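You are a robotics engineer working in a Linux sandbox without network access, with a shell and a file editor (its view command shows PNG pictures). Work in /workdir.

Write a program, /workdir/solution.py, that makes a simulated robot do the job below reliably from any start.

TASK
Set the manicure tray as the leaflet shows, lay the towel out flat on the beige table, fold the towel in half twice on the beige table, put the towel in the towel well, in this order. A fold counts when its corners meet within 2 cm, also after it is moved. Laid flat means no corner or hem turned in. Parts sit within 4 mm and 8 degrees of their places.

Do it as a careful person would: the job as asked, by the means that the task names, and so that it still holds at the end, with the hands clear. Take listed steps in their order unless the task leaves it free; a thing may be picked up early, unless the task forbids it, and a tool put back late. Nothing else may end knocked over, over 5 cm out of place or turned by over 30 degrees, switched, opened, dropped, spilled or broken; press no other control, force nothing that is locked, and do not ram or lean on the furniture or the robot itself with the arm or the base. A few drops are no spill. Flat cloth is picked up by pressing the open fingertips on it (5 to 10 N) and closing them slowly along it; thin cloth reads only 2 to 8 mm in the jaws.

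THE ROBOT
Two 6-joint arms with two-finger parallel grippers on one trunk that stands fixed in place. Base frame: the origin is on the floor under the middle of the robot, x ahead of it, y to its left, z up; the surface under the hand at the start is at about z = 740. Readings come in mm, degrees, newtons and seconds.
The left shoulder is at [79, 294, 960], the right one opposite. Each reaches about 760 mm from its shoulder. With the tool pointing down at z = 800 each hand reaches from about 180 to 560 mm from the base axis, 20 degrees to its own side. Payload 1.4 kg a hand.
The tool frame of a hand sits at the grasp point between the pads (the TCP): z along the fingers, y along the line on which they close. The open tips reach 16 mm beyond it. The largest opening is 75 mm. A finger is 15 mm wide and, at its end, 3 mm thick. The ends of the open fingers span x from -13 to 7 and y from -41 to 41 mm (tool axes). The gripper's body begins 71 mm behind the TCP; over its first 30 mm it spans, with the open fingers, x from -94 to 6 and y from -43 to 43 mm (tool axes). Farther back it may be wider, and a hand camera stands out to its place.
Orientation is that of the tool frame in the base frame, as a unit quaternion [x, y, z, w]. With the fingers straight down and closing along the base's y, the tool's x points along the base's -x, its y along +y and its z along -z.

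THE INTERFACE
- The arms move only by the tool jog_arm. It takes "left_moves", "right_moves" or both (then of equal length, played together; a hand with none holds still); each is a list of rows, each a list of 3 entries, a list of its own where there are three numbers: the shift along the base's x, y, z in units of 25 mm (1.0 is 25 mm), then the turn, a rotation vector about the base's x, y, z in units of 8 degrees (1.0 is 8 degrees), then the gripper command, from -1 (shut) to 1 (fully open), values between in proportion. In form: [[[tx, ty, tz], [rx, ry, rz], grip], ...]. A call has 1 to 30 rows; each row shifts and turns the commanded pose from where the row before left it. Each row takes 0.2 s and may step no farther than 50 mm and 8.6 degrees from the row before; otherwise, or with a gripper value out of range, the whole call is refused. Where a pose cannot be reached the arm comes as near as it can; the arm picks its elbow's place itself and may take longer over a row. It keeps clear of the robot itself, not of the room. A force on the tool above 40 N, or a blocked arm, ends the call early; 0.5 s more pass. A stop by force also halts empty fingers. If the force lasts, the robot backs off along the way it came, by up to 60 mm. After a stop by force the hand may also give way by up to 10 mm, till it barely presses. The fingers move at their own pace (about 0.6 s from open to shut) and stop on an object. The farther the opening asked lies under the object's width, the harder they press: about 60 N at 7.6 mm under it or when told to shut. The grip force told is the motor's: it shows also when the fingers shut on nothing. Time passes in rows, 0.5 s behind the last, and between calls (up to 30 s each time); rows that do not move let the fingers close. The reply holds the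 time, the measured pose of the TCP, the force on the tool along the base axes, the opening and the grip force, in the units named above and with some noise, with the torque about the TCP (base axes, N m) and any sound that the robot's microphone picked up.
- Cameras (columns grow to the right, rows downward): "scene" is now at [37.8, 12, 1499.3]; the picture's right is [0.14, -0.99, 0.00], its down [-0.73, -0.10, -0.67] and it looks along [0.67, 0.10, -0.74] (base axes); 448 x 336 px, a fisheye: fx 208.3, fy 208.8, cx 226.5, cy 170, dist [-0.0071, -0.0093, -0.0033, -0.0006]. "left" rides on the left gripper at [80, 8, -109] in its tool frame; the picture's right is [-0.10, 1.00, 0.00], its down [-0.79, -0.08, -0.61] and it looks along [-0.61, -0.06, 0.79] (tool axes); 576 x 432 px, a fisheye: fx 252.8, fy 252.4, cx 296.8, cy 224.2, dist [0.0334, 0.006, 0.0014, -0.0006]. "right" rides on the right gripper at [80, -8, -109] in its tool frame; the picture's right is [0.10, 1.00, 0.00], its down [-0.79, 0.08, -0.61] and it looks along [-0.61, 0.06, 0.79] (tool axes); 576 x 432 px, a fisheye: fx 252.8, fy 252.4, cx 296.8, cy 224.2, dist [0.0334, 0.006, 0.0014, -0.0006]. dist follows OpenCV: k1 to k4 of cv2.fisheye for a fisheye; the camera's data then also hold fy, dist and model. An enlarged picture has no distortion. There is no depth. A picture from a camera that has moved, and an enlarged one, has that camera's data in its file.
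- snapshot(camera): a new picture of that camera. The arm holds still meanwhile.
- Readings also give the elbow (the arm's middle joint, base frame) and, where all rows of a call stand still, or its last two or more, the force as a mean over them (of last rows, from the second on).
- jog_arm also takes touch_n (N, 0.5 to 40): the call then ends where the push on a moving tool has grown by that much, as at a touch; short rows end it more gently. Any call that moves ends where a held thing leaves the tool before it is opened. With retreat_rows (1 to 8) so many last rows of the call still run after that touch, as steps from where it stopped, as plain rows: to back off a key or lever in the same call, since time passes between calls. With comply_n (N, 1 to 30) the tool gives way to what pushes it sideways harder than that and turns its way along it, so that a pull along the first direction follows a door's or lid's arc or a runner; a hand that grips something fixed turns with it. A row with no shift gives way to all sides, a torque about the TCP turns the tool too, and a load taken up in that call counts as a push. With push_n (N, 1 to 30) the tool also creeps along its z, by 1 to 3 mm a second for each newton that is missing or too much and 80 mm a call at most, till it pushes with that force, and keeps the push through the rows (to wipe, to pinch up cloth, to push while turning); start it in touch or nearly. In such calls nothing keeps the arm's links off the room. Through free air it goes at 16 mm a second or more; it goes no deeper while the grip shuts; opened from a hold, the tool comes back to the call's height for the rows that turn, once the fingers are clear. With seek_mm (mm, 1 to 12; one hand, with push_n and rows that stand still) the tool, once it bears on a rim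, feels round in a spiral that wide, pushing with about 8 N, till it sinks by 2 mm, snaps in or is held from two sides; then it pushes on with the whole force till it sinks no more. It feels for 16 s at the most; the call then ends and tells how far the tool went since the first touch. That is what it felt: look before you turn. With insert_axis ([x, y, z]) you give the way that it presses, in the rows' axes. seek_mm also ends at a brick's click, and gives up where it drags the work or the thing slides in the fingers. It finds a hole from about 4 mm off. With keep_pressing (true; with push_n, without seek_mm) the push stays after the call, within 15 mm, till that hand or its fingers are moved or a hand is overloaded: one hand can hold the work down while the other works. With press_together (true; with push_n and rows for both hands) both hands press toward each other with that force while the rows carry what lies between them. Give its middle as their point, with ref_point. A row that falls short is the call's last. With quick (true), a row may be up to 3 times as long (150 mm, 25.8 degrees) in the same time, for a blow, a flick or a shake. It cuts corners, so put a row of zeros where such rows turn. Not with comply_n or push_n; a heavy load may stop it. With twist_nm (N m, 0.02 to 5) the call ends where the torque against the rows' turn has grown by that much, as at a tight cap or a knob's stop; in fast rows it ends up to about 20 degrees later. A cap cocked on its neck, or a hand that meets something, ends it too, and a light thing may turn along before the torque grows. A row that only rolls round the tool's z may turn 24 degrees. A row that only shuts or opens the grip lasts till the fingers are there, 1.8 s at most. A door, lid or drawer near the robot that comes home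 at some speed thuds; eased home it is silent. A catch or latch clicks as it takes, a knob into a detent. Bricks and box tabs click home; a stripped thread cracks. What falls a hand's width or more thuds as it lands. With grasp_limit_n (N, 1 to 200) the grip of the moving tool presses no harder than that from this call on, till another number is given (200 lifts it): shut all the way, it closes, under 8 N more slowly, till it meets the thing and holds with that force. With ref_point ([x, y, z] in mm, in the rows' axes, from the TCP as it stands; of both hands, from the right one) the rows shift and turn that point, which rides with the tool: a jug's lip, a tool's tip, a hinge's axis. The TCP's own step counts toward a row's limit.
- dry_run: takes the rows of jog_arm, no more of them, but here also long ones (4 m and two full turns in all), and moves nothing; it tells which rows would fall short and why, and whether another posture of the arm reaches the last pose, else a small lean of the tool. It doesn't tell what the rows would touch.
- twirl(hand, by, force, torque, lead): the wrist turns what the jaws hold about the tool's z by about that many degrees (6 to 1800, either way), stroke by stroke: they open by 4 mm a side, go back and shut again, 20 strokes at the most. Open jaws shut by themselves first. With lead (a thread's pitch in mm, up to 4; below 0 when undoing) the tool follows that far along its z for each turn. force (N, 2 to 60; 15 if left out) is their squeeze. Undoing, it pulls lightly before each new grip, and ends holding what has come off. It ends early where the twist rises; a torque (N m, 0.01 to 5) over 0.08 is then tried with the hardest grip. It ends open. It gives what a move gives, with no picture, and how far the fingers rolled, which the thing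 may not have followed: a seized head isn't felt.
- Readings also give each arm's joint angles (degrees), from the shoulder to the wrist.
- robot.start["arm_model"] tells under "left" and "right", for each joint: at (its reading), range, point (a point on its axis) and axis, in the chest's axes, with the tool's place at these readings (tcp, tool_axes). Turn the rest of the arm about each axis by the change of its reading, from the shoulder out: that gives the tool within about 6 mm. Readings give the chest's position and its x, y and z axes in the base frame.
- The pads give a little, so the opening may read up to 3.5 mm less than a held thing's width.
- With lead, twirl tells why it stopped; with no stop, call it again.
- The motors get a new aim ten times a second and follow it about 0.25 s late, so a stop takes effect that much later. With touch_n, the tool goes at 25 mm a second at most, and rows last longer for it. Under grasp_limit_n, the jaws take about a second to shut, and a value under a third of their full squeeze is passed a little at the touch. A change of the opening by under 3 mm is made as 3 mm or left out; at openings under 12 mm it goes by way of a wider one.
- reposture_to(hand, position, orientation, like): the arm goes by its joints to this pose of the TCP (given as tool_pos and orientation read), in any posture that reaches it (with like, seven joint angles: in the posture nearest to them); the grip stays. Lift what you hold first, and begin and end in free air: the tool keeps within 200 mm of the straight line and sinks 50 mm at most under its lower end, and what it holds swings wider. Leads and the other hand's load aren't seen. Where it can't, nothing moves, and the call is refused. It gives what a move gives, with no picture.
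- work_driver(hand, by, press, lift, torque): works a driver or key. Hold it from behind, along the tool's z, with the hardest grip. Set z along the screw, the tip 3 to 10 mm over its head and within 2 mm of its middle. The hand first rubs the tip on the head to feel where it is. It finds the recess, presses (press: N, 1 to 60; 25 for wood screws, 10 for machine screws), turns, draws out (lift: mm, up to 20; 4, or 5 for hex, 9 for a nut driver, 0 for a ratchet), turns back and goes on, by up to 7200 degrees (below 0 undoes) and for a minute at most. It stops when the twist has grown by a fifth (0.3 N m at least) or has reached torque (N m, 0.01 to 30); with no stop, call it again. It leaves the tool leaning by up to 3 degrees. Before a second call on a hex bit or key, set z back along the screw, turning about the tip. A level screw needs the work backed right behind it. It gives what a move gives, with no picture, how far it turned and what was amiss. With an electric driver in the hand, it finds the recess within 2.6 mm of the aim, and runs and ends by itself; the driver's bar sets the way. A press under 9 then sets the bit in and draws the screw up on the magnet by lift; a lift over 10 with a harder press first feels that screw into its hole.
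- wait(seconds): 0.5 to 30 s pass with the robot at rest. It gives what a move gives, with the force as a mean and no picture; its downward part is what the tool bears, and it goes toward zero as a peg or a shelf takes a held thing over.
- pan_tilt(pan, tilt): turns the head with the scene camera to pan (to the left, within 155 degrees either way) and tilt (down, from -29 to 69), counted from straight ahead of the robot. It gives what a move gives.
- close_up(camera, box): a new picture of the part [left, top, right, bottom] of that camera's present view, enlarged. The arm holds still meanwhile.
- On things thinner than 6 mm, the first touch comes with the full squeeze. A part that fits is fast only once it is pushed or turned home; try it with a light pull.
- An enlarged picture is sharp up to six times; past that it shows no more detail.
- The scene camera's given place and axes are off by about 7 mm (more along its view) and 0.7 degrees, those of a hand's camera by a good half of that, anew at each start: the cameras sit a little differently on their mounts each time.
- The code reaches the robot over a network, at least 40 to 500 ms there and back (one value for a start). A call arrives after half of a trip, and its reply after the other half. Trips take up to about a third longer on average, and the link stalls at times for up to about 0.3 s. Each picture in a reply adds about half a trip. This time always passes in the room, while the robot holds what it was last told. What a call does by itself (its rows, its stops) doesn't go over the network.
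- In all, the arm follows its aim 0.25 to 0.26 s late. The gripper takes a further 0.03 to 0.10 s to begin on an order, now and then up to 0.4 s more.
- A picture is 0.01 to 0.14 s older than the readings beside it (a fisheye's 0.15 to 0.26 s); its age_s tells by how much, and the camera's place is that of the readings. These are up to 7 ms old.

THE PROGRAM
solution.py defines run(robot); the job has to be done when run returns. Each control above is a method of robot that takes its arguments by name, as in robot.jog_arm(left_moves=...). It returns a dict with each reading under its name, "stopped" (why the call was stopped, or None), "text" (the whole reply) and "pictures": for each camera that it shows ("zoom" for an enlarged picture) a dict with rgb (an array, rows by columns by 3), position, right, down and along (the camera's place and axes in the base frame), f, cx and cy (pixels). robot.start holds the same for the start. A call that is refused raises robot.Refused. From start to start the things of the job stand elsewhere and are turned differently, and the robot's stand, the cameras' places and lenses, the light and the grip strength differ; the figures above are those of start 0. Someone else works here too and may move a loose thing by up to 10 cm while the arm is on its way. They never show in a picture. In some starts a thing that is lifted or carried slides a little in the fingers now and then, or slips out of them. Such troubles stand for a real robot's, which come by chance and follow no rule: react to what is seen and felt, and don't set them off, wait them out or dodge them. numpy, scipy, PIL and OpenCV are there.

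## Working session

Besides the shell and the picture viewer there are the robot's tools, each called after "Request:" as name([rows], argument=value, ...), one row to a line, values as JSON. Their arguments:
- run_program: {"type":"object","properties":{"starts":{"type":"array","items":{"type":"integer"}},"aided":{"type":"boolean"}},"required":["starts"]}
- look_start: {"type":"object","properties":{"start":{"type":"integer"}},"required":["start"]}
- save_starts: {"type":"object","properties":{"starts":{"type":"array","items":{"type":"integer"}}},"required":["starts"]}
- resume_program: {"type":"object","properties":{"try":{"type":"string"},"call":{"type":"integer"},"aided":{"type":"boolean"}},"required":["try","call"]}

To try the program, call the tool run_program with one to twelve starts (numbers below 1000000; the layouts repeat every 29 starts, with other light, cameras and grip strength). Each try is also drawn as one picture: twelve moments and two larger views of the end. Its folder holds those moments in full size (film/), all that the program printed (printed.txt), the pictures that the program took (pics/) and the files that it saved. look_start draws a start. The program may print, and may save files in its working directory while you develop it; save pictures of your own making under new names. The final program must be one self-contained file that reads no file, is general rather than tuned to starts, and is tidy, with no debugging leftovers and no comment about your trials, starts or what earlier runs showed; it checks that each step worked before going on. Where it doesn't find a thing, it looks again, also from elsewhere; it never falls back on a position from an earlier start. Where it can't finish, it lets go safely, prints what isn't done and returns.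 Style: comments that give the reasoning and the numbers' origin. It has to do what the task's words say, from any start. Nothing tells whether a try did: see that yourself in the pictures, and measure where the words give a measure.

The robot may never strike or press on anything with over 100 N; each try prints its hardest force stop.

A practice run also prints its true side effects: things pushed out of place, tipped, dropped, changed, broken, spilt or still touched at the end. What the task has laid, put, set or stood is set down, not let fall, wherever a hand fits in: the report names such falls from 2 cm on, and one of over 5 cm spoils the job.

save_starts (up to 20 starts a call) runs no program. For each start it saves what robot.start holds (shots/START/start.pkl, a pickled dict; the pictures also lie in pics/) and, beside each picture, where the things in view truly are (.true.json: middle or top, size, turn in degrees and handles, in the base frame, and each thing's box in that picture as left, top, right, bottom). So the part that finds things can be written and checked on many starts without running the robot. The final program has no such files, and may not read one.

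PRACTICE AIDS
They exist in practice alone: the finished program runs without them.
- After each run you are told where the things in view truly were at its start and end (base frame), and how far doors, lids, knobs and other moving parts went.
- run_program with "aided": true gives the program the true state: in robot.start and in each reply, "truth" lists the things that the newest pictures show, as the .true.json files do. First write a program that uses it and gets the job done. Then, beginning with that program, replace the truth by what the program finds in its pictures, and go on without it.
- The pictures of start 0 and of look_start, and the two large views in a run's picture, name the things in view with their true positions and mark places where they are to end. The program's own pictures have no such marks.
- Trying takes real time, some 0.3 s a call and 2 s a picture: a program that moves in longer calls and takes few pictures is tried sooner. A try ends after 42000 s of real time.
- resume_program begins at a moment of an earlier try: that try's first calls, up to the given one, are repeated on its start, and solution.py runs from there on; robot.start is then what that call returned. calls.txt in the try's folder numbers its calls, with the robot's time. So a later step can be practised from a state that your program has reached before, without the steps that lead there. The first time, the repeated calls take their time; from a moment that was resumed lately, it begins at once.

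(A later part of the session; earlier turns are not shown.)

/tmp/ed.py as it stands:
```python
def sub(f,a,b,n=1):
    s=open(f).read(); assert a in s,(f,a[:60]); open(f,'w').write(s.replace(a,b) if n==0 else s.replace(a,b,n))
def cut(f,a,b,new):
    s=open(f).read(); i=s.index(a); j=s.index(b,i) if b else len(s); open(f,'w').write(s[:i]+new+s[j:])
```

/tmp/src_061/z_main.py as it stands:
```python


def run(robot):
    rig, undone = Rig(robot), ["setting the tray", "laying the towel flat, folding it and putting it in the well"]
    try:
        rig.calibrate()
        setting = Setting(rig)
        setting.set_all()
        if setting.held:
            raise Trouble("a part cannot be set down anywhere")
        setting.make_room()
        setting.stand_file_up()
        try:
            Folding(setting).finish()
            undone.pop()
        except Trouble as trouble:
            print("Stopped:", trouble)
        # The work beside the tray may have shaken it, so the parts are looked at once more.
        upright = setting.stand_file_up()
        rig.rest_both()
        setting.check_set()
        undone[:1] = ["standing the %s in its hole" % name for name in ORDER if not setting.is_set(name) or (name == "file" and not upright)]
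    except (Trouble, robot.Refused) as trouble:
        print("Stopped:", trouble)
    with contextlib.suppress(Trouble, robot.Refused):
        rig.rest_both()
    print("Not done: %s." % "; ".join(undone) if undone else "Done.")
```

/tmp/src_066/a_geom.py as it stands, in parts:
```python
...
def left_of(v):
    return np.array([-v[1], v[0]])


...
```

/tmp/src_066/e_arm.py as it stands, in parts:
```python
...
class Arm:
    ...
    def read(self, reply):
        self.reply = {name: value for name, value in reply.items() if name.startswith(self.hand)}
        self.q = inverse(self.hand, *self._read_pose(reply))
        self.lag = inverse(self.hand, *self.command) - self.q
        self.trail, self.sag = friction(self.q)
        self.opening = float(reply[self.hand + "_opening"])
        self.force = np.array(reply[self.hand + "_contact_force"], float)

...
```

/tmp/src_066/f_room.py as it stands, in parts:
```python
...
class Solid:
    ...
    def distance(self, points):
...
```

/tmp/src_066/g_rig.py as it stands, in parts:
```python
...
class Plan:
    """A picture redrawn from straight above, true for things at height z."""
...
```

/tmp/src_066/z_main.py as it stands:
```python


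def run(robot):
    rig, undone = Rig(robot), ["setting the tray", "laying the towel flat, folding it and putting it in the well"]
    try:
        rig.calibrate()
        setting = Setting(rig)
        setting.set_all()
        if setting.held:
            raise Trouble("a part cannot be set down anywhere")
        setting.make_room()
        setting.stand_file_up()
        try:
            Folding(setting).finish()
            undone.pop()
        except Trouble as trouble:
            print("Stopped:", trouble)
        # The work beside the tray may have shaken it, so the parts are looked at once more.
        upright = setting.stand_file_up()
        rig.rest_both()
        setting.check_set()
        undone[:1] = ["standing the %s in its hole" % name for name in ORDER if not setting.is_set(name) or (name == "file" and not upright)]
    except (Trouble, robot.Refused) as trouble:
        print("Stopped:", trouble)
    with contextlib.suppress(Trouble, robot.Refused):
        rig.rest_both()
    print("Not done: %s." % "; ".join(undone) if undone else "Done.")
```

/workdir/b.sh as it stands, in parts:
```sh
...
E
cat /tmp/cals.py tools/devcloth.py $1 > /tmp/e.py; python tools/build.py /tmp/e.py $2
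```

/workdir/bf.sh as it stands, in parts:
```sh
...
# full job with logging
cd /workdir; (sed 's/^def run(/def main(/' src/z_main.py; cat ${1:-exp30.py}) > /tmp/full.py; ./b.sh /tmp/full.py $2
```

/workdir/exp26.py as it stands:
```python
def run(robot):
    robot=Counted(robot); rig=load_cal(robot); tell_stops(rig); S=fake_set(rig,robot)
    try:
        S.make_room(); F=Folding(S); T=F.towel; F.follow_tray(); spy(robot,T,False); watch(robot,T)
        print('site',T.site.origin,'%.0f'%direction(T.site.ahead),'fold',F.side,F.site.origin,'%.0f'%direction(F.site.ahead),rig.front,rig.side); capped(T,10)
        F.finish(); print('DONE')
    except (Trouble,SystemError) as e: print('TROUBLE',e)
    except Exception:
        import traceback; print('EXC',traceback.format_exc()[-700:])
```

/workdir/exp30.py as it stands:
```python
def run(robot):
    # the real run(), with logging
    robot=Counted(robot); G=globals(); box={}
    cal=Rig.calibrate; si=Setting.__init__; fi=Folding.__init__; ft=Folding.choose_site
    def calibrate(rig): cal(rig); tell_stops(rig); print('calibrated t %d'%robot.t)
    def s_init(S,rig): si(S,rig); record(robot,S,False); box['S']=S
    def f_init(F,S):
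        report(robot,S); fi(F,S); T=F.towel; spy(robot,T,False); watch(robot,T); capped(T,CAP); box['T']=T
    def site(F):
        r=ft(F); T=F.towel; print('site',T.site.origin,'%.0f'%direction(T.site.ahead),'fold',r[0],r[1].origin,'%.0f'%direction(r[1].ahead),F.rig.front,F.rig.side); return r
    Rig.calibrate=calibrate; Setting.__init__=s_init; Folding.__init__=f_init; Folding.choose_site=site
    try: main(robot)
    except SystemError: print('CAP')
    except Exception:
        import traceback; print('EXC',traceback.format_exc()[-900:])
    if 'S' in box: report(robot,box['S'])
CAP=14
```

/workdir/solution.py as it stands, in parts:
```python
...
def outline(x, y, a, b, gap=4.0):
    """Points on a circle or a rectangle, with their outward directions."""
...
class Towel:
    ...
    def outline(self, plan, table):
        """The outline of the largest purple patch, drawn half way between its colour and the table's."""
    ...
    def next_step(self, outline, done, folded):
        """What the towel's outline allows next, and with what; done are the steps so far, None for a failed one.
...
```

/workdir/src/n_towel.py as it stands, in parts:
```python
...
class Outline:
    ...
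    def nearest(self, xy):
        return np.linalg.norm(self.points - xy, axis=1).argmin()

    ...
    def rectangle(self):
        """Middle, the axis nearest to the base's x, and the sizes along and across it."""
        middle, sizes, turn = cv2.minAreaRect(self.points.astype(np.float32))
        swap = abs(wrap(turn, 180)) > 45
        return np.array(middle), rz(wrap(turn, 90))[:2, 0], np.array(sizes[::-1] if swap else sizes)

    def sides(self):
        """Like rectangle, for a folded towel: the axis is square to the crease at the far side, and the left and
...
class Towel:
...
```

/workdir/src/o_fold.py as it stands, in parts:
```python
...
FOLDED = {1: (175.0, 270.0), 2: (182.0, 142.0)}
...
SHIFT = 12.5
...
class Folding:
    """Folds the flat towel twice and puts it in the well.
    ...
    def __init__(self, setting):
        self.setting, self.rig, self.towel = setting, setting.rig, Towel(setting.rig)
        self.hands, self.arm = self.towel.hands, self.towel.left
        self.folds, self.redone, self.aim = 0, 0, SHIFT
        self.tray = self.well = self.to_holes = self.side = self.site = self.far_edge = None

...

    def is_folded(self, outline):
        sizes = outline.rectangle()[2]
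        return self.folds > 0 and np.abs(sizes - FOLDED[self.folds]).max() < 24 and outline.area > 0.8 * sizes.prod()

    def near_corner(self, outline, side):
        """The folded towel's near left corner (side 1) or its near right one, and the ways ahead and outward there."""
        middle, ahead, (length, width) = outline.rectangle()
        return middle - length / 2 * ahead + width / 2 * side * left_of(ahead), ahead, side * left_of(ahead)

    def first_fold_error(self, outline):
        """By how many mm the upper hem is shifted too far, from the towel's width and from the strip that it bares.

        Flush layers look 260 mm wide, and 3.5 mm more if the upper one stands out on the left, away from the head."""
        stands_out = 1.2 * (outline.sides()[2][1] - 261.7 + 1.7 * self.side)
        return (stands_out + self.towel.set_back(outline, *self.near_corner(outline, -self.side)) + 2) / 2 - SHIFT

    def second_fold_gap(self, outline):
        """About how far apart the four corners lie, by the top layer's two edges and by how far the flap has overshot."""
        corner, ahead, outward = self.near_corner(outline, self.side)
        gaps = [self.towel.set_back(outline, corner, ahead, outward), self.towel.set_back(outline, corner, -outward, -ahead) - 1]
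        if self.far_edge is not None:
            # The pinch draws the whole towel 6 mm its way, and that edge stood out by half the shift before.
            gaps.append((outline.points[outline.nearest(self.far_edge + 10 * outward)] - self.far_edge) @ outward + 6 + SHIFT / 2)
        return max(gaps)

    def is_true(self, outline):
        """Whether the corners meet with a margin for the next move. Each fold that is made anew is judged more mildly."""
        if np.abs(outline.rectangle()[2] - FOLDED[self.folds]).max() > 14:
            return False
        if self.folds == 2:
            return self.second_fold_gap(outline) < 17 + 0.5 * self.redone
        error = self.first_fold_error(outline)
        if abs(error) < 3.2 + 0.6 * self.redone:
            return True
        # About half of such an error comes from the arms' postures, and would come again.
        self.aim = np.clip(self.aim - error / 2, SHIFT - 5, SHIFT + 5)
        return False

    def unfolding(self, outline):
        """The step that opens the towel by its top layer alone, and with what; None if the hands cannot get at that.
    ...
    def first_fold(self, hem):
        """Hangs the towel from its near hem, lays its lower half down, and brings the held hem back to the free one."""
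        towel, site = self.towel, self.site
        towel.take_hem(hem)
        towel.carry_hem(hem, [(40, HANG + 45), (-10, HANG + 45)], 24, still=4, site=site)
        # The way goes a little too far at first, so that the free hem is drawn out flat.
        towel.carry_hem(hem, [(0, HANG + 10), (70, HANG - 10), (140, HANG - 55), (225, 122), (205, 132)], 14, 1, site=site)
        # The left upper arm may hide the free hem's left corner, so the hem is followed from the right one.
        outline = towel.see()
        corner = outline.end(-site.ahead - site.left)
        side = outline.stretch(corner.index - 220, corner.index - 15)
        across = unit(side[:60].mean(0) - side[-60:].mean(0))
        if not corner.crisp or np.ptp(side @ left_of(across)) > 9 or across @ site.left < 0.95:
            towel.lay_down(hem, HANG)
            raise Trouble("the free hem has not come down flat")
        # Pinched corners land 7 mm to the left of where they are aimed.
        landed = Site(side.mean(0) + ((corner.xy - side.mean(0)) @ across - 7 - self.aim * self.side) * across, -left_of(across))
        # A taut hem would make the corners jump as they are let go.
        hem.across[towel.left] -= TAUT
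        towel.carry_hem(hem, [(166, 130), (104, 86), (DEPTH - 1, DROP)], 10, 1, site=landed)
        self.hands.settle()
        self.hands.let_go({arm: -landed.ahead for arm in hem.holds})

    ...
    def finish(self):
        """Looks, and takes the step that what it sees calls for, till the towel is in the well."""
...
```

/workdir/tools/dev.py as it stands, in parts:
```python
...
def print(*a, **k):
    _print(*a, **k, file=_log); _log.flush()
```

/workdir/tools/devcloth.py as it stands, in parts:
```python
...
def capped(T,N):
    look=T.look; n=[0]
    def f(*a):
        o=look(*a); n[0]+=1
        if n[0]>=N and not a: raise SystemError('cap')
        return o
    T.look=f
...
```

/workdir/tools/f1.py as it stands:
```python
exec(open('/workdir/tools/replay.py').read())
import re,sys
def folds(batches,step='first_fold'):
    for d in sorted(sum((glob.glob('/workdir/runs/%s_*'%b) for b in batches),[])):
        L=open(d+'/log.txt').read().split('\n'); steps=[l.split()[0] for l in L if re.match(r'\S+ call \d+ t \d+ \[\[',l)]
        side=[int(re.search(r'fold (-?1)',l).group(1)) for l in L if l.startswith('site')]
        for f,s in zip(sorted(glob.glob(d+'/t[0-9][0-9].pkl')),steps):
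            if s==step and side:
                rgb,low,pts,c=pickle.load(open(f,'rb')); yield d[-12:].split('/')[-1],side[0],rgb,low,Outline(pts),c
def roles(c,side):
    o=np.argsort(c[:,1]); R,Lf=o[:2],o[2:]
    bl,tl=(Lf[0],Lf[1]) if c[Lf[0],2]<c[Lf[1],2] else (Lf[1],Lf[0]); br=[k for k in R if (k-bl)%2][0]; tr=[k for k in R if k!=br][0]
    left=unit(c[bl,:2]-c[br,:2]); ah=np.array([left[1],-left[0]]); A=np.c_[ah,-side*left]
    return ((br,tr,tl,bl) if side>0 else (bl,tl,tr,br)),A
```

```bash
cd /workdir && python - <<'E'
exec(open('/tmp/ed.py').read())
f='src/o_fold.py'
sub(f,"*self.near_corner(outline, -self.side)) + 2)","*self.near_corner(outline, self.side)) + 2)")
sub(f,"corner, ahead, outward = self.near_corner(outline, self.side)","corner, ahead, outward = self.near_corner(outline, -self.side)",0)
E
python tools/build.py exp26.py >/dev/null; cat > /tmp/t44.py <<'E'
exec(open('/workdir/tools/f1.py').read())
def mk(side,rgb,low):
    F=Folding.__new__(Folding); F.towel=Towel.__new__(Towel); p=Plan.__new__(Plan); p.rgb,p.low,p.mm=rgb,low,.7; F.towel.plan=p; F.side=side; F.far_edge=None; return F
B=sys.argv[1:]
F2={}
for n,s,r,l,o,c in folds(B,'second_fold'): F2.setdefault(n,[]).append((r,l,o,c))
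e=[]
for name,side,rgb,low,o,c in folds(B):
    (bs,ts,tm,bm),A=roles(c,side); F=mk(side,rgb,low); err=F.first_fold_error(o); true=((c[ts]-c[bs]+c[tm]-c[bm])[:2]@A)[1]/2-SHIFT; e.append((side,err-true))
    s='%s %+d err %.1f true %.1f rect %s'%(name[4:].ljust(9),side,err,true,o.rectangle()[2].round())
    if name in F2 and B[0]=='059':
        r,l,o2,c2=F2[name][0]; F=mk(side,r,l); g0=F.second_fold_gap(o2); m,ah,(L,W)=o.sides(); F.far_edge=o.points[o.nearest(m+(22-L/2)*ah-W/2*side*left_of(ah))]
        d=lambda a,b: np.linalg.norm((c2[a]-c2[b])[:2])
        s+=' | gap %.0f %.0f true adj %.0f max %.0f'%(g0,F.second_fold_gap(o2),max(d(bs,ts),d(ts,tm),d(tm,bm),d(bm,bs)),spatial.distance.pdist(c2[:,:2]).max())
    print(s)
e=np.array(e)
for s in (-1,1): print(s,e[e[:,0]==s,1].mean(),e[e[:,0]==s,1].std())
E
python /tmp/t44.py 059 060 061
```

```text
start100  -1 err -3.1 true -0.3 rect [175. 274.] | gap 14 14 true adj 14 max 18
start102  -1 err 0.7 true 2.5 rect [175. 274.]
start104  -1 err -0.6 true 0.8 rect [177. 275.] | gap 25 25 true adj 22 max 32
start105  -1 err -1.5 true 0.7 rect [162. 278.] | gap 22 22 true adj 29 max 29
start107  +1 err -2.5 true -0.5 rect [173. 272.] | gap 11 11 true adj 13 max 13
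start109  -1 err 5.5 true 7.2 rect [176. 283.] | gap 20 20 true adj 25 max 25
start110  +1 err 4.9 true 6.0 rect [176. 274.] | gap 26 26 true adj 16 max 27
start111  +1 err -3.8 true -2.1 rect [176. 270.] | gap 15 15 true adj 14 max 18
start88   +1 err -2.8 true -2.5 rect [173. 273.] | gap 13 13 true adj 14 max 14
start93   -1 err 6.1 true 9.3 rect [178. 287.]
start95   -1 err -1.7 true -1.7 rect [178. 274.] | gap 22 22 true adj 19 max 24
start97   -1 err 0.2 true 2.0 rect [174. 277.] | gap 9 9 true adj 12 max 14
start118  -1 err -1.7 true -3.0 rect [175. 274.] | gap 18 18 true adj 21 max 21
start119  -1 err -2.8 true -1.3 rect [174. 274.] | gap 17 17 true adj 15 max 16
start120  -1 err -0.4 true 1.1 rect [179. 282.]
start121  -1 err -7.8 true -8.1 rect [174. 269.] | gap 19 19 true adj 19 max 19
start123  -1 err 2.1 true -0.1 rect [174. 281.] | gap 4 4 true adj 12 max 12
start125  -1 err -3.9 true -0.8 rect [173. 272.] | gap 17 17 true adj 14 max 16
start127  -1 err -1.1 true 0.6 rect [174. 275.] | gap 11 11 true adj 12 max 12
start128  -1 err -7.4 true -9.0 rect [175. 270.] | gap 20 20 true adj 20 max 20
start130  -1 err -1.3 true -0.0 rect [175. 275.] | gap 14 14 true adj 14 max 14
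start137  +1 err -8.6 true -11.2 rect [173. 269.] | gap 14 20 true adj 22 max 22
start141  -1 err 1.1 true 3.2 rect [176. 281.] | gap 19 19 true adj 17 max 18
start143  -1 err -5.9 true -6.5 rect [174. 278.] | gap 16 16 true adj 13 max 15
start0    -1 err -4.2 true -2.5 rect [174. 274.] | gap 13 19 true adj 16 max 21
start1    -1 err 2.3 true 5.3 rect [178. 279.] | gap 17 17 true adj 16 max 16
start12   -1 err -5.9 true -4.5 rect [176. 272.] | gap 18 18 true adj 17 max 17
start16   -1 err 2.3 true 4.4 rect [177. 283.] | gap 20 20 true adj 23 max 23
start19   +1 err -8.5 true -7.5 rect [174. 270.] | gap 16 16 true adj 17 max 17
start21   +1 err -10.6 true -11.2 rect [178. 269.] | gap 17 20 true adj 22 max 22
start26   +1 err -10.1 true -11.1 rect [175. 269.] | gap 18 18 true adj 19 max 19
start4    -1 err -5.6 true -5.5 rect [174. 277.] | gap 18 18 true adj 14 max 14
start5    +1 err -9.1 true -6.7 rect [172. 272.] | gap 13 18 true adj 14 max 19
-1 -1.1875842376663135 1.4596908698970796
1 -0.4521748613447628 1.538655891318509
```

```bash
cd /workdir && python - <<'E'
exec(open('/tmp/ed.py').read())
f='src/o_fold.py'
sub(f,"*self.near_corner(outline, self.side)) + 2)","*self.near_corner(outline, self.side)) + 4)")
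sub(f,"< 17 + 0.5 * self.redone","< 18 + 0.4 * self.redone")
f='tools/devcloth.py'
s=open(f).read()
s+='''
def judge(F,force=0):
    true=F.is_true; left=[force]
    def is_true(o):
        v=F.first_fold_error(o) if F.folds==1 else F.second_fold_gap(o); aim=F.aim; ok=true(o)
        print('  judge fold',F.folds,'%.1f'%v,'aim %.1f'%aim,ok)
        if ok and F.folds==2 and left[0]: left[0]-=1; print('  judge FORCED'); return False
        return ok
    F.is_true=is_true
'''
open(f,'w').write(s)
s=open('exp26.py').read().replace("capped(T,10)","capped(T,22); judge(F,int(robot.start['left_tool_pos'][0]*10)%2)")
open('exp33.py','w').write(s)
sub('exp30.py',"capped(T,CAP);","capped(T,CAP); judge(F);"); sub('exp30.py',"CAP=14","CAP=30")
E
sed -n 58,112p src/o_fold.py; sed -n 165,200p src/o_fold.py; ./b.sh exp33.py; python -c "import ast;ast.parse(open('solution.py').read())"; python - <<'E'
import pickle,glob
for s in range(29):
    d=pickle.load(open('/workdir/shots/%d/start.pkl'%s,'rb')); print(s,int(d['left_tool_pos'][0]*10)%2,end=' | ')
E
ls runs/*/cal.pkl | sed 's/.*start//;s/\/.*//' | sort -n | uniq | tr '\n' ' '
```

```text
        return middle - length / 2 * ahead + width / 2 * side * left_of(ahead), ahead, side * left_of(ahead)

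    def first_fold_error(self, outline):
        """By how many mm the upper hem is shifted too far, from the towel's width and from the strip that it bares.

        Flush layers look 260 mm wide, and 3.5 mm more if the upper one stands out on the left, away from the head."""
        stands_out = 1.2 * (outline.sides()[2][1] - 261.7 + 1.7 * self.side)
        return (stands_out + self.towel.set_back(outline, *self.near_corner(outline, self.side)) + 4) / 2 - SHIFT

    def second_fold_gap(self, outline):
        """About how far apart the four corners lie, by the top layer's two edges and by how far the flap has overshot."""
        corner, ahead, outward = self.near_corner(outline, -self.side)
        gaps = [self.towel.set_back(outline, corner, ahead, outward), self.towel.set_back(outline, corner, -outward, -ahead) - 1]
        if self.far_edge is not None:
            # The pinch draws the whole towel 6 mm its way, and that edge stood out by half the shift before.
            gaps.append((outline.points[outline.nearest(self.far_edge + 10 * outward)] - self.far_edge) @ outward + 6 + SHIFT / 2)
        return max(gaps)

    def is_true(self, outline):
        """Whether the corners meet with a margin for the next move. Each fold that is made anew is judged more mildly."""
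        if np.abs(outline.rectangle()[2] - FOLDED[self.folds]).max() > 14:
            return False
        if self.folds == 2:
            return self.second_fold_gap(outline) < 18 + 0.4 * self.redone
        error = self.first_fold_error(outline)
        if abs(error) < 3.2 + 0.6 * self.redone:
            return True
        # About half of such an error comes from the arms' postures, and would come again.
        self.aim = np.clip(self.aim - error / 2, SHIFT - 5, SHIFT + 5)
        return False

    def unfolding(self, outline):
        """The step that opens the towel by its top layer alone, and with what; None if the hands cannot get at that.

        A loose layer is 6 mm thick, and the outer finger keeps 2.5 mm clear of those that are to stay."""
        corner, ahead, outward = self.near_corner(outline, -self.side)
        holds = [[(mm, corner + (DEPTH + 5) * ahead - across * outward, ahead, DEPTH + 19, 2 * self.folds, 30)
                  for mm in (18, 32, 48) for across in [abs(end - mm) + 4 + 12 * (self.folds == 2)]] for end in (0, TOWEL_SHORT - 4)]
        if self.folds == 2:
            holds = [hold[1:] for hold in holds[0] if self.hands.pinches(self.arm, *hold[1:])]
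            return holds and (self.towel.draw_corner, (holds[0], 20.5))
        hem = Hem(outline.end(left_of(ahead) - ahead), outline.end(-left_of(ahead) - ahead))
        hem.ends, hem.skim = holds[::self.side], 8.5
        return self.towel.plan_hem(hem) and (self.towel.lay_flat, (hem,))

    def beyond_well(self, outline):
        """By how many mm the outline passes the well's rim."""
        return (np.abs((outline.points - self.well) @ np.c_[left_of(self.to_holes), self.to_holes]) - WELL_HALF).max()

    def first_fold(self, hem):
        """Hangs the towel from its near hem, lays its lower half down, and brings the held hem back to the free one."""
        towel, site = self.towel, self.site
        towel.take_hem(hem)
        towel.carry_hem(hem, [(40, HANG + 45), (-10, HANG + 45)], 24, still=4, site=site)
        # The way goes a little too far at first, so that the free hem is drawn out flat.

    def choose(self, outline, done):
        """The next step, and with what."""
        towel = self.towel
        if self.is_folded(outline):
            onward = self.second_fold if self.folds == 1 else self.put_in_well, (outline,)
            stuck, true = done[-4:] == [None] * 4, self.is_true(outline)
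            self.far_edge = None
            back = (stuck or not true) and self.unfolding(outline)
            if back:
                self.folds, self.redone = 0, self.redone + 1
                return back
            if not stuck:
                return onward
        step, arguments = towel.next_step(outline, done, self.folds > 0)
        self.folds = 0
        if step == towel.lay_flat and towel.is_flat(outline) and towel.plan_hem(*arguments, self.site):
            return self.first_fold, arguments
        return step, arguments

    def finish(self):
        """Looks, and takes the step that what it sees calls for, till the towel is in the well."""
        towel, done = self.towel, []
        for _ in range(45):
            try:
                if done[-1:] == [self.put_in_well]:
                    if self.beyond_well(towel.look(TABLE_Z + 22)) < 12:
                        return
                    raise Trouble("it lies over the well's rim")
                self.follow_tray()
                step, arguments = self.choose(towel.look(), done)
                towel.last = step.__name__
                step(*arguments)
                done.append(step)
                self.folds += step in (self.first_fold, self.second_fold)
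            except Trouble as trouble:
0 1 | 1 0 | 2 1 | 3 0 | 4 0 | 5 0 | 6 0 | 7 1 | 8 0 | 9 0 | 10 1 | 11 1 | 12 1 | 13 1 | 14 0 | 15 1 | 16 1 | 17 0 | 18 0 | 19 0 | 20 1 | 21 1 | 22 1 | 23 1 | 24 1 | 25 0 | 26 1 | 27 1 | 28 0 | 0 1 2 3 4 5 6 7 8 9 10 11 12 13 14 15 16 17 18 19 20 21 22 23 24 25 26 27 28 
```

```bash
cd /workdir && python - <<'E'
exec(open('/tmp/ed.py').read())
f='src/o_fold.py'
cut(f,"    def is_folded(self","    def near_corner",'''    def count_folds(self, outline):
        """Only a towel that has been laid flat and folded counts; a heap may have the same outline."""
        sizes = outline.rectangle()[2]
        like = [times for times, size in FOLDED.items() if np.abs(sizes - size).max() < 24 and outline.area > 0.8 * sizes.prod()]
        return like[0] if like and self.folds else 0

''')
sub(f,"< 18 + 0.4 * self.redone","< min(18 + 0.4 * self.redone, 20)")
sub(f,"        # A taut hem","        self.folds = 1\n        # A taut hem")
sub(f,"self.folds, self.redone, self.aim = 0, 0, SHIFT","self.folds, self.redone, self.aim, self.true = 0, 0, SHIFT, False")
cut(f,"        if self.is_folded(outline):","        if step == towel.lay_flat and",'''        folded = self.folds > 0 and done[-1] not in (towel.lay_flat, towel.draw_corner)
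        self.folds = self.count_folds(outline)
        if self.folds:
            stuck, self.true = done[-4:] == [None] * 4, self.is_true(outline)
            back = (stuck or not self.true) and done[-6:] != [None] * 6 and self.unfolding(outline)
            self.far_edge, self.redone = None, self.redone + bool(back)
            if back:
                return back
            if not stuck:
                return self.second_fold if self.folds == 1 else self.put_in_well, (outline,)
        step, arguments = towel.next_step(outline, done, folded)
''')
sub(f,"                self.folds += step in (self.first_fold, self.second_fold)\n","")
sub(f,"""< 12:
                        return
""","""< 12:
                        return self.true
""")
sub(f,"till the towel is in the well.\"\"\"","till the towel is in the well.\n\n        Tells whether its corners were seen to meet.\"\"\"")
f='src/z_main.py'
sub(f,"""            Folding(setting).finish()
            undone.pop()
""","""            undone[1:] = [] if Folding(setting).finish() else ["bringing the towel's corners within 2 cm of each other"]
""")
E
./b.sh exp33.py; python -c "import ast;ast.parse(open('solution.py').read())"
```

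```text
(no output)
```

Request:
run_program(starts=[0,2,3,5,7,8,9,10,14,21,23,26], aided=true)

```text
start 0: the program ran to its end; ended at 1043 s after 461 calls; force stops 0; side effects: none; picture: runs/068_start0/film.png
truly, at the start (base frame, mm): manicure tray middle [425.0, 16.0, 752.0], turned -89.0 degrees; hand lotion bottle middle [605.0, -326.0, 768.0], turned -117.0 degrees; cleanser bottle middle [430.0, -504.0, 782.0], turned 74.0 degrees; shine block middle [542.0, -382.0, 782.0], turned 152.0 degrees; salon file middle [522.0, -215.0, 805.0], turned -90.0 degrees; soaking cup middle [308.0, -430.0, 761.0], turned -95.0 degrees; cuticle cream jar middle [244.0, -225.0, 766.0], turned -176.0 degrees; dappen pot middle [470.0, -406.0, 758.0], turned 161.0 degrees; cuticle pusher middle [375.0, -295.0, 806.0], turned -90.0 degrees; towel middle [410.0, 228.0, 764.0], its own corners [[500.0, 294.0, 744.0], [417.0, 238.0, 743.0], [254.0, 177.0, 750.0], [454.0, 303.0, 762.0]], 28% lying open; beige table top [627.0, -390.0, 740.0], turned -90.0 degrees; towel well top [363.0, 15.0, 746.0], turned -89.0 degrees; manicure board middle [410.0, -255.0, 754.0], turned -90.0 degrees
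truly, at the end (base frame, mm): manicure tray middle [425.0, 16.0, 752.0], turned -89.0 degrees; hand lotion bottle middle [605.0, -326.0, 768.0], turned -117.0 degrees; cleanser bottle middle [430.0, -504.0, 782.0], turned 74.0 degrees; shine block middle [542.0, -382.0, 782.0], turned 152.0 degrees; salon file middle [522.0, -215.0, 805.0], turned -90.0 degrees; soaking cup middle [308.0, -430.0, 761.0], turned -95.0 degrees; cuticle cream jar middle [244.0, -225.0, 766.0], turned -176.0 degrees; dappen pot middle [470.0, -406.0, 758.0], turned 161.0 degrees; cuticle pusher middle [375.0, -295.0, 806.0], turned -90.0 degrees; towel middle [363.0, 10.0, 758.0], its own corners [[311.0, -71.0, 749.0], [307.0, -70.0, 769.0], [302.0, -73.0, 761.0], [296.0, -66.0, 752.0]], 28% lying open; beige table top [627.0, -390.0, 740.0], turned -90.0 degrees; towel well top [363.0, 15.0, 746.0], turned -89.0 degrees

start 2: the program ran to its end; ended at 1655 s after 670 calls; force stops 0; side effects: none; picture: runs/068_start2/film.png
truly, at the start (base frame, mm): manicure tray middle [395.0, -58.0, 752.0], turned -5.0 degrees; hand lotion bottle middle [490.0, -350.0, 797.0], turned 58.0 degrees; cleanser bottle middle [382.0, -529.0, 782.0], turned 90.0 degrees; shine block middle [285.0, -410.0, 790.0], turned -176.0 degrees; salon file middle [466.0, -303.0, 805.0], turned -89.0 degrees; soaking cup middle [197.0, -516.0, 761.0], turned 81.0 degrees; cuticle cream jar middle [536.0, -460.0, 762.0], turned -140.0 degrees; dappen pot middle [444.0, -489.0, 758.0], turned -60.0 degrees; cuticle pusher middle [319.0, -385.0, 806.0], turned -89.0 degrees; towel middle [360.0, 171.0, 764.0], its own corners [[473.0, 206.0, 745.0], [372.0, 177.0, 743.0], [197.0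, 188.0, 755.0], [425.0, 215.0, 757.0]], 28% lying open; beige table top [577.0, -490.0, 740.0], turned -90.0 degrees; towel well top [390.0, -120.0, 746.0], turned -5.0 degrees; manicure board middle [354.0, -344.0, 754.0], turned -89.0 degrees
truly, at the end (base frame, mm): manicure tray middle [396.0, -90.0, 752.0], turned -4.0 degrees; hand lotion bottle middle [490.0, -350.0, 797.0], turned 58.0 degrees; cleanser bottle middle [382.0, -529.0, 782.0], turned 90.0 degrees; shine block middle [285.0, -410.0, 790.0], turned -176.0 degrees; salon file middle [466.0, -303.0, 805.0], turned -89.0 degrees; soaking cup middle [197.0, -516.0, 761.0], turned 81.0 degrees; cuticle cream jar middle [536.0, -460.0, 762.0], turned -140.0 degrees; dappen pot middle [444.0, -489.0, 758.0], turned -60.0 degrees; cuticle pusher middle [319.0, -385.0, 806.0], turned -89.0 degrees; towel middle [323.0, 211.0, 753.0], its own corners [[310.0, 362.0, 766.0], [219.0, 143.0, 743.0], [398.0, 141.0, 767.0], [480.0, 225.0, 746.0]], 44% lying open; towel well top [392.0, -152.0, 746.0], turned -4.0 degrees

start 3: the program ran to its end; ended at 326 s after 157 calls; force stops 0; side effects: none; picture: runs/068_start3/film.png
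truly, at the start (base frame, mm): manicure tray middle [488.0, -43.0, 752.0], turned -84.0 degrees; hand lotion bottle middle [423.0, -278.0, 797.0], turned 151.0 degrees; cleanser bottle middle [356.0, -348.0, 790.0], turned -85.0 degrees; shine block middle [517.0, -322.0, 790.0], turned -95.0 degrees; salon file middle [573.0, -265.0, 805.0], turned -90.0 degrees; soaking cup middle [524.0, -560.0, 761.0], turned -2.0 degrees; cuticle cream jar middle [588.0, -424.0, 762.0], turned 129.0 degrees; dappen pot middle [270.0, -370.0, 754.0], turned 82.0 degrees; cuticle pusher middle [425.0, -345.0, 806.0], turned -90.0 degrees; towel middle [472.0, 150.0, 766.0], its own corners [[540.0, 233.0, 743.0], [466.0, 158.0, 743.0], [331.0, 70.0, 764.0], [493.0, 233.0, 763.0]], 26% lying open; beige table top [677.0, -440.0, 740.0], turned -90.0 degrees; towel well top [427.0, -49.0, 746.0], turned -84.0 degrees; manicure board middle [460.0, -305.0, 754.0], turned -90.0 degrees
truly, at the end (base frame, mm): manicure tray middle [488.0, -43.0, 752.0], turned -84.0 degrees; hand lotion bottle middle [423.0, -278.0, 797.0], turned 151.0 degrees; cleanser bottle middle [356.0, -348.0, 790.0], turned -85.0 degrees; shine block middle [517.0, -322.0, 790.0], turned -95.0 degrees; salon file middle [573.0, -265.0, 805.0], turned -90.0 degrees; soaking cup middle [524.0, -560.0, 761.0], turned -2.0 degrees; cuticle cream jar middle [588.0, -424.0, 762.0], turned 129.0 degrees; dappen pot middle [270.0, -370.0, 754.0], turned 82.0 degrees; cuticle pusher middle [425.0, -345.0, 806.0], turned -90.0 degrees; towel middle [438.0, -48.0, 759.0], its own corners [[383.0, -126.0, 753.0], [378.0, -139.0, 759.0], [387.0, -132.0, 767.0], [396.0, -133.0, 749.0]], 28% lying open; beige table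 top [677.0, -440.0, 740.0], turned -90.0 degrees; towel well top [427.0, -49.0, 746.0], turned -84.0 degrees

start 5: the program ran to its end; ended at 938 s after 454 calls; force stops 0; side effects: none; picture: runs/068_start5/film.png
truly, at the start (base frame, mm): manicure tray middle [424.0, -66.0, 752.0], turned 158.0 degrees; hand lotion bottle middle [599.0, -324.0, 789.0], turned -165.0 degrees; cleanser bottle middle [351.0, -320.0, 790.0], turned 54.0 degrees; shine block middle [454.0, -308.0, 790.0], turned 57.0 degrees; salon file middle [505.0, -312.0, 805.0], turned -90.0 degrees; soaking cup middle [295.0, -590.0, 761.0], turned 169.0 degrees; cuticle cream jar middle [403.0, -465.0, 760.0], turned 0.0 degrees; dappen pot middle [583.0, -477.0, 758.0], turned -157.0 degrees; cuticle pusher middle [357.0, -392.0, 806.0], turned -90.0 degrees; towel middle [467.0, 153.0, 764.0], its own corners [[565.0, 207.0, 745.0], [471.0, 163.0, 743.0], [314.0, 137.0, 744.0], [520.0, 223.0, 757.0]], 25% lying open; beige table top [627.0, -490.0, 740.0], turned -90.0 degrees; towel well top [447.0, -9.0, 746.0], turned 158.0 degrees; manicure board middle [392.0, -352.0, 754.0], turned -90.0 degrees
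truly, at the end (base frame, mm): manicure tray middle [421.0, -89.0, 752.0], turned 156.0 degrees; hand lotion bottle middle [599.0, -324.0, 789.0], turned -165.0 degrees; cleanser bottle middle [351.0, -320.0, 790.0], turned 54.0 degrees; shine block middle [454.0, -308.0, 790.0], turned 57.0 degrees; salon file middle [505.0, -312.0, 805.0], turned -90.0 degrees; soaking cup middle [295.0, -590.0, 761.0], turned 169.0 degrees; cuticle cream jar middle [403.0, -465.0, 760.0], turned 0.0 degrees; dappen pot middle [583.0, -477.0, 758.0], turned -157.0 degrees; cuticle pusher middle [357.0, -392.0, 806.0], turned -90.0 degrees; towel middle [440.0, -35.0, 759.0], its own corners [[336.0, -62.0, 758.0], [348.0, -64.0, 751.0], [351.0, -48.0, 749.0], [343.0, -58.0, 768.0]], 27% lying open; beige table top [627.0, -490.0, 740.0], turned -90.0 degrees; towel well top [446.0, -32.0, 746.0], turned 156.0 degrees

start 7: the program ran to its end; ended at 1625 s after 657 calls; force stops 1, the hardest at 40 N; side effects: none; picture: runs/068_start7/film.png
truly, at the start (base frame, mm): manicure tray middle [424.0, 35.0, 752.0], turned -157.0 degrees; hand lotion bottle middle [531.0, -418.0, 789.0], turned 126.0 degrees; cleanser bottle middle [388.0, -378.0, 755.0], turned 1.0 degrees; shine block middle [341.0, -256.0, 790.0], turned 56.0 degrees; salon file middle [523.0, -215.0, 805.0], turned -90.0 degrees; soaking cup middle [272.0, -341.0, 766.0], turned -170.0 degrees; cuticle cream jar middle [461.0, -367.0, 762.0], turned -144.0 degrees; dappen pot middle [293.0, -261.0, 766.0], turned -168.0 degrees; cuticle pusher middle [375.0, -295.0, 806.0], turned -90.0 degrees; towel middle [515.0, 238.0, 768.0], its own corners [[599.0, 310.0, 744.0], [519.0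, 248.0, 743.0], [372.0, 165.0, 763.0], [547.0, 315.0, 751.0]], 23% lying open; beige table top [627.0, -390.0, 740.0], turned -90.0 degrees; towel well top [400.0, 92.0, 746.0], turned -157.0 degrees; manicure board middle [410.0, -255.0, 754.0], turned -90.0 degrees
truly, at the end (base frame, mm): manicure tray middle [433.0, 9.0, 752.0], turned -157.0 degrees; hand lotion bottle middle [531.0, -418.0, 789.0], turned 126.0 degrees; cleanser bottle middle [388.0, -378.0, 755.0], turned 1.0 degrees; shine block middle [341.0, -256.0, 790.0], turned 56.0 degrees; salon file middle [523.0, -215.0, 805.0], turned -90.0 degrees; soaking cup middle [272.0, -341.0, 766.0], turned -170.0 degrees; cuticle cream jar middle [461.0, -367.0, 762.0], turned -144.0 degrees; dappen pot middle [293.0, -261.0, 766.0], turned -168.0 degrees; cuticle pusher middle [375.0, -295.0, 806.0], turned -90.0 degrees; towel middle [388.0, 343.0, 745.0], its own corners [[286.0, 207.0, 751.0], [225.0, 451.0, 743.0], [557.0, 460.0, 743.0], [528.0, 205.0, 743.0]], 88% lying open; beige table top [627.0, -390.0, 740.0], turned -90.0 degrees; towel well top [408.0, 66.0, 746.0], turned -157.0 degrees

start 8: the program ran to its end; ended at 355 s after 164 calls; force stops 0; side effects: none; picture: runs/068_start8/film.png
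truly, at the start (base frame, mm): manicure tray middle [437.0, -94.0, 752.0], turned -85.0 degrees; hand lotion bottle middle [365.0, -559.0, 789.0], turned -25.0 degrees; cleanser bottle middle [243.0, -297.0, 782.0], turned -88.0 degrees; shine block middle [412.0, -479.0, 782.0], turned 83.0 degrees; salon file middle [523.0, -315.0, 805.0], turned -90.0 degrees; soaking cup middle [249.0, -414.0, 767.0], turned -48.0 degrees; cuticle cream jar middle [300.0, -313.0, 770.0], turned -90.0 degrees; dappen pot middle [595.0, -360.0, 758.0], turned -163.0 degrees; cuticle pusher middle [375.0, -395.0, 806.0], turned -90.0 degrees; towel middle [478.0, 97.0, 763.0], its own corners [[582.0, 144.0, 746.0], [491.0, 105.0, 742.0], [312.0, 89.0, 752.0], [537.0, 157.0, 776.0]], 26% lying open; beige table top [627.0, -490.0, 740.0], turned -90.0 degrees; towel well top [375.0, -99.0, 746.0], turned -85.0 degrees; manicure board middle [410.0, -355.0, 754.0], turned -90.0 degrees
truly, at the end (base frame, mm): manicure tray middle [437.0, -94.0, 752.0], turned -85.0 degrees; hand lotion bottle middle [365.0, -559.0, 789.0], turned -25.0 degrees; cleanser bottle middle [243.0, -297.0, 782.0], turned -88.0 degrees; shine block middle [412.0, -479.0, 782.0], turned 83.0 degrees; salon file middle [523.0, -315.0, 805.0], turned -90.0 degrees; soaking cup middle [249.0, -414.0, 767.0], turned -48.0 degrees; cuticle cream jar middle [300.0, -313.0, 770.0], turned -90.0 degrees; dappen pot middle [595.0, -360.0, 758.0], turned -163.0 degrees; cuticle pusher middle [375.0, -395.0, 806.0], turned -90.0 degrees; towel middle [381.0, -101.0, 758.0], its own corners [[324.0, -180.0, 755.0], [318.0, -182.0, 764.0], [335.0, -184.0, 769.0], [336.0, -186.0, 749.0]], 28% lying open; beige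 table top [627.0, -490.0, 740.0], turned -90.0 degrees; towel well top [375.0, -99.0, 746.0], turned -85.0 degrees

start 9: the program ran to its end; ended at 1511 s after 627 calls; force stops 0; side effects: none; picture: runs/068_start9/film.png
truly, at the start (base frame, mm): manicure tray middle [417.0, -14.0, 752.0], turned -173.0 degrees; hand lotion bottle middle [395.0, -294.0, 797.0], turned 99.0 degrees; cleanser bottle middle [347.0, -363.0, 790.0], turned -162.0 degrees; shine block middle [520.0, -284.0, 790.0], turned 177.0 degrees; salon file middle [595.0, -286.0, 805.0], turned -90.0 degrees; soaking cup middle [456.0, -415.0, 765.0], turned 100.0 degrees; cuticle cream jar middle [285.0, -341.0, 762.0], turned 178.0 degrees; dappen pot middle [636.0, -136.0, 758.0], turned -130.0 degrees; cuticle pusher middle [447.0, -365.0, 806.0], turned -90.0 degrees; towel middle [457.0, 222.0, 764.0], its own corners [[539.0, 299.0, 744.0], [466.0, 230.0, 743.0], [315.0, 148.0, 749.0], [477.0, 308.0, 747.0]], 26% lying open; beige table top [677.0, -440.0, 740.0], turned -90.0 degrees; towel well top [409.0, 47.0, 746.0], turned -173.0 degrees; manicure board middle [482.0, -325.0, 754.0], turned -90.0 degrees
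truly, at the end (base frame, mm): manicure tray middle [424.0, -45.0, 752.0], turned -173.0 degrees; hand lotion bottle middle [395.0, -294.0, 797.0], turned 99.0 degrees; cleanser bottle middle [347.0, -363.0, 790.0], turned -162.0 degrees; shine block middle [520.0, -284.0, 790.0], turned 177.0 degrees; salon file middle [595.0, -286.0, 805.0], turned -90.0 degrees; soaking cup middle [456.0, -415.0, 765.0], turned 100.0 degrees; cuticle cream jar middle [285.0, -341.0, 762.0], turned 178.0 degrees; dappen pot middle [636.0, -136.0, 758.0], turned -130.0 degrees; cuticle pusher middle [447.0, -365.0, 806.0], turned -90.0 degrees; towel middle [449.0, 278.0, 752.0], its own corners [[552.0, 296.0, 743.0], [606.0, 288.0, 743.0], [364.0, 183.0, 762.0], [388.0, 188.0, 743.0]], 46% lying open; beige table top [677.0, -440.0, 740.0], turned -90.0 degrees; towel well top [417.0, 17.0, 746.0], turned -173.0 degrees

start 10: the program ran to its end; ended at 771 s after 361 calls; force stops 0; side effects: none; picture: runs/068_start10/film.png
truly, at the start (base frame, mm): manicure tray middle [421.0, -88.0, 752.0], turned -79.0 degrees; hand lotion bottle middle [588.0, -526.0, 789.0], turned -62.0 degrees; cleanser bottle middle [578.0, -263.0, 755.0], turned -74.0 degrees; shine block middle [342.0, -317.0, 790.0], turned -7.0 degrees; salon file middle [496.0, -290.0, 805.0], turned -83.0 degrees; soaking cup middle [285.0, -442.0, 766.0], turned 34.0 degrees; cuticle cream jar middle [556.0, -364.0, 767.0], turned -107.0 degrees; dappen pot middle [487.0, -487.0, 758.0], turned 48.0 degrees; cuticle pusher middle [358.0, -386.0, 806.0], turned -83.0 degrees; towel middle [487.0, 195.0, 761.0], its own corners [[583.0, 252.0, 746.0], [495.0, 203.0, 742.0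], [325.0, 166.0, 751.0], [539.0, 282.0, 748.0]], 32% lying open; beige table top [627.0, -490.0, 740.0], turned -90.0 degrees; towel well top [360.0, -100.0, 746.0], turned -79.0 degrees; manicure board middle [388.0, -342.0, 754.0], turned -83.0 degrees
truly, at the end (base frame, mm): manicure tray middle [422.0, -118.0, 752.0], turned -74.0 degrees; hand lotion bottle middle [588.0, -526.0, 789.0], turned -62.0 degrees; cleanser bottle middle [578.0, -263.0, 755.0], turned -74.0 degrees; shine block middle [342.0, -317.0, 790.0], turned -7.0 degrees; salon file middle [496.0, -290.0, 805.0], turned -83.0 degrees; soaking cup middle [285.0, -442.0, 766.0], turned 34.0 degrees; cuticle cream jar middle [556.0, -364.0, 767.0], turned -107.0 degrees; dappen pot middle [487.0, -487.0, 758.0], turned 48.0 degrees; cuticle pusher middle [358.0, -386.0, 806.0], turned -83.0 degrees; towel middle [361.0, -128.0, 758.0], its own corners [[332.0, -220.0, 749.0], [334.0, -223.0, 768.0], [328.0, -227.0, 761.0], [318.0, -219.0, 754.0]], 27% lying open; beige table top [627.0, -490.0, 740.0], turned -90.0 degrees; towel well top [362.0, -134.0, 746.0], turned -74.0 degrees

start 14: the program ran to its end; ended at 419 s after 179 calls; force stops 0; side effects: none; picture: runs/068_start14/film.png
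truly, at the start (base frame, mm): manicure tray middle [397.0, 20.0, 752.0], turned -97.0 degrees; hand lotion bottle middle [462.0, -459.0, 789.0], turned -94.0 degrees; cleanser bottle middle [281.0, -412.0, 782.0], turned 128.0 degrees; shine block middle [503.0, -338.0, 790.0], turned -150.0 degrees; salon file middle [479.0, -264.0, 805.0], turned -92.0 degrees; soaking cup middle [283.0, -486.0, 761.0], turned 106.0 degrees; cuticle cream jar middle [368.0, -427.0, 762.0], turned -46.0 degrees; dappen pot middle [430.0, -283.0, 766.0], turned 24.0 degrees; cuticle pusher middle [329.0, -339.0, 806.0], turned -92.0 degrees; towel middle [345.0, 233.0, 763.0], its own corners [[426.0, 312.0, 744.0], [352.0, 245.0, 743.0], [194.0, 164.0, 749.0], [371.0, 313.0, 747.0]], 27% lying open; beige table top [577.0, -440.0, 740.0], turned -90.0 degrees; towel well top [336.0, 28.0, 746.0], turned -97.0 degrees; manicure board middle [365.0, -300.0, 754.0], turned -92.0 degrees
truly, at the end (base frame, mm): manicure tray middle [395.0, -10.0, 752.0], turned -95.0 degrees; hand lotion bottle middle [462.0, -459.0, 789.0], turned -94.0 degrees; cleanser bottle middle [281.0, -412.0, 782.0], turned 128.0 degrees; shine block middle [503.0, -338.0, 790.0], turned -150.0 degrees; salon file middle [479.0, -264.0, 805.0], turned -92.0 degrees; soaking cup middle [283.0, -486.0, 761.0], turned 106.0 degrees; cuticle cream jar middle [368.0, -427.0, 762.0], turned -46.0 degrees; dappen pot middle [430.0, -283.0, 766.0], turned 24.0 degrees; cuticle pusher middle [329.0, -339.0, 806.0], turned -92.0 degrees; towel middle [339.0, -9.0, 758.0], its own corners [[273.0, -81.0, 754.0], [269.0, -85.0, 766.0], [279.0, -82.0, 772.0], [281.0, -88.0, 749.0]], 28% lying open; beige table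 top [577.0, -440.0, 740.0], turned -90.0 degrees; towel well top [333.0, -5.0, 746.0], turned -95.0 degrees

start 21: the program ran to its end; ended at 1343 s after 617 calls; force stops 0; side effects: none; picture: runs/068_start21/film.png
truly, at the start (base frame, mm): manicure tray middle [425.0, 67.0, 752.0], turned 172.0 degrees; hand lotion bottle middle [600.0, -325.0, 789.0], turned 86.0 degrees; cleanser bottle middle [436.0, -225.0, 790.0], turned 47.0 degrees; shine block middle [486.0, -198.0, 790.0], turned 84.0 degrees; salon file middle [518.0, -210.0, 805.0], turned -90.0 degrees; soaking cup middle [272.0, -392.0, 761.0], turned 17.0 degrees; cuticle cream jar middle [524.0, -438.0, 762.0], turned 9.0 degrees; dappen pot middle [311.0, -295.0, 766.0], turned -130.0 degrees; cuticle pusher middle [370.0, -289.0, 806.0], turned -90.0 degrees; towel middle [467.0, 304.0, 763.0], its own corners [[572.0, 350.0, 745.0], [476.0, 313.0, 743.0], [305.0, 295.0, 750.0], [524.0, 372.0, 749.0]], 28% lying open; beige table top [628.0, -390.0, 740.0], turned -90.0 degrees; towel well top [434.0, 128.0, 746.0], turned 172.0 degrees; manicure board middle [405.0, -250.0, 754.0], turned -90.0 degrees
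truly, at the end (base frame, mm): manicure tray middle [432.0, -12.0, 752.0], turned 171.0 degrees; hand lotion bottle middle [600.0, -325.0, 789.0], turned 86.0 degrees; cleanser bottle middle [437.0, -226.0, 790.0], turned 47.0 degrees; shine block middle [486.0, -200.0, 790.0], turned 83.0 degrees; salon file middle [518.0, -212.0, 805.0], turned -91.0 degrees; soaking cup middle [272.0, -392.0, 761.0], turned 17.0 degrees; cuticle cream jar middle [524.0, -438.0, 762.0], turned 9.0 degrees; dappen pot middle [311.0, -296.0, 766.0], turned -130.0 degrees; cuticle pusher middle [370.0, -290.0, 806.0], turned -91.0 degrees; towel middle [378.0, 330.0, 755.0], its own corners [[389.0, 254.0, 743.0], [268.0, 197.0, 743.0], [444.0, 346.0, 743.0], [309.0, 484.0, 743.0]], 41% lying open; beige table top [628.0, -390.0, 740.0], turned -90.0 degrees; towel well top [442.0, 49.0, 746.0], turned 171.0 degrees

start 23: the program ran to its end; ended at 1583 s after 695 calls; force stops 0; side effects: none; picture: runs/068_start23/film.png
truly, at the start (base frame, mm): manicure tray middle [447.0, -110.0, 752.0], turned 94.0 degrees; hand lotion bottle middle [472.0, -544.0, 789.0], turned 45.0 degrees; cleanser bottle middle [474.0, -248.0, 767.0], turned 3.0 degrees; shine block middle [595.0, -433.0, 782.0], turned 70.0 degrees; salon file middle [523.0, -316.0, 805.0], turned -90.0 degrees; soaking cup middle [398.0, -305.0, 769.0], turned -140.0 degrees; cuticle cream jar middle [321.0, -356.0, 770.0], turned -57.0 degrees; dappen pot middle [405.0, -472.0, 758.0], turned -9.0 degrees; cuticle pusher middle [375.0, -395.0, 806.0], turned -90.0 degrees; towel middle [467.0, 146.0, 762.0], its own corners [[543.0, 227.0, 744.0], [473.0, 155.0, 743.0], [320.0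, 69.0, 748.0], [493.0, 229.0, 750.0]], 30% lying open; beige table top [627.0, -490.0, 740.0], turned -90.0 degrees; towel well top [509.0, -106.0, 746.0], turned 94.0 degrees; manicure board middle [410.0, -355.0, 754.0], turned -90.0 degrees
truly, at the end (base frame, mm): manicure tray middle [447.0, -110.0, 752.0], turned 94.0 degrees; hand lotion bottle middle [472.0, -544.0, 789.0], turned 45.0 degrees; cleanser bottle middle [474.0, -248.0, 767.0], turned 3.0 degrees; shine block middle [595.0, -433.0, 782.0], turned 70.0 degrees; salon file middle [523.0, -316.0, 805.0], turned -90.0 degrees; soaking cup middle [398.0, -305.0, 769.0], turned -140.0 degrees; cuticle cream jar middle [321.0, -356.0, 770.0], turned -57.0 degrees; dappen pot middle [405.0, -472.0, 758.0], turned -9.0 degrees; cuticle pusher middle [375.0, -395.0, 806.0], turned -90.0 degrees; towel middle [501.0, 176.0, 745.0], its own corners [[358.0, 40.0, 748.0], [339.0, 293.0, 743.0], [572.0, 287.0, 748.0], [561.0, 64.0, 750.0]], 81% lying open; beige table top [627.0, -490.0, 740.0], turned -90.0 degrees; towel well top [509.0, -106.0, 746.0], turned 94.0 degrees

start 26: the program ran to its end; ended at 1605 s after 621 calls; force stops 0; side effects: none; picture: runs/068_start26/film.png
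truly, at the start (base frame, mm): manicure tray middle [434.0, -7.0, 752.0], turned -80.0 degrees; hand lotion bottle middle [588.0, -310.0, 789.0], turned -178.0 degrees; cleanser bottle middle [239.0, -229.0, 782.0], turned -165.0 degrees; shine block middle [476.0, -379.0, 782.0], turned 127.0 degrees; salon file middle [523.0, -215.0, 805.0], turned -90.0 degrees; soaking cup middle [357.0, -506.0, 761.0], turned 7.0 degrees; cuticle cream jar middle [609.0, -484.0, 762.0], turned -92.0 degrees; dappen pot middle [365.0, -249.0, 766.0], turned 33.0 degrees; cuticle pusher middle [375.0, -295.0, 806.0], turned -90.0 degrees; towel middle [428.0, 185.0, 763.0], its own corners [[524.0, 246.0, 744.0], [437.0, 194.0, 743.0], [268.0, 146.0, 753.0], [479.0, 257.0, 765.0]], 28% lying open; beige table top [627.0, -390.0, 740.0], turned -90.0 degrees; towel well top [373.0, -17.0, 746.0], turned -80.0 degrees; manicure board middle [410.0, -255.0, 754.0], turned -90.0 degrees
truly, at the end (base frame, mm): manicure tray middle [434.0, -7.0, 752.0], turned -80.0 degrees; hand lotion bottle middle [588.0, -310.0, 789.0], turned -178.0 degrees; cleanser bottle middle [239.0, -229.0, 782.0], turned -165.0 degrees; shine block middle [476.0, -379.0, 782.0], turned 127.0 degrees; salon file middle [523.0, -215.0, 805.0], turned -90.0 degrees; soaking cup middle [357.0, -506.0, 761.0], turned 7.0 degrees; cuticle cream jar middle [609.0, -484.0, 762.0], turned -92.0 degrees; dappen pot middle [365.0, -249.0, 766.0], turned 33.0 degrees; cuticle pusher middle [375.0, -295.0, 806.0], turned -90.0 degrees; towel middle [529.0, 309.0, 755.0], its own corners [[516.0, 183.0, 761.0], [410.0, 206.0, 746.0], [557.0, 438.0, 767.0], [475.0, 441.0, 756.0]], 39% lying open; beige table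 top [627.0, -390.0, 740.0], turned -90.0 degrees; towel well top [373.0, -17.0, 746.0], turned -80.0 degrees
```

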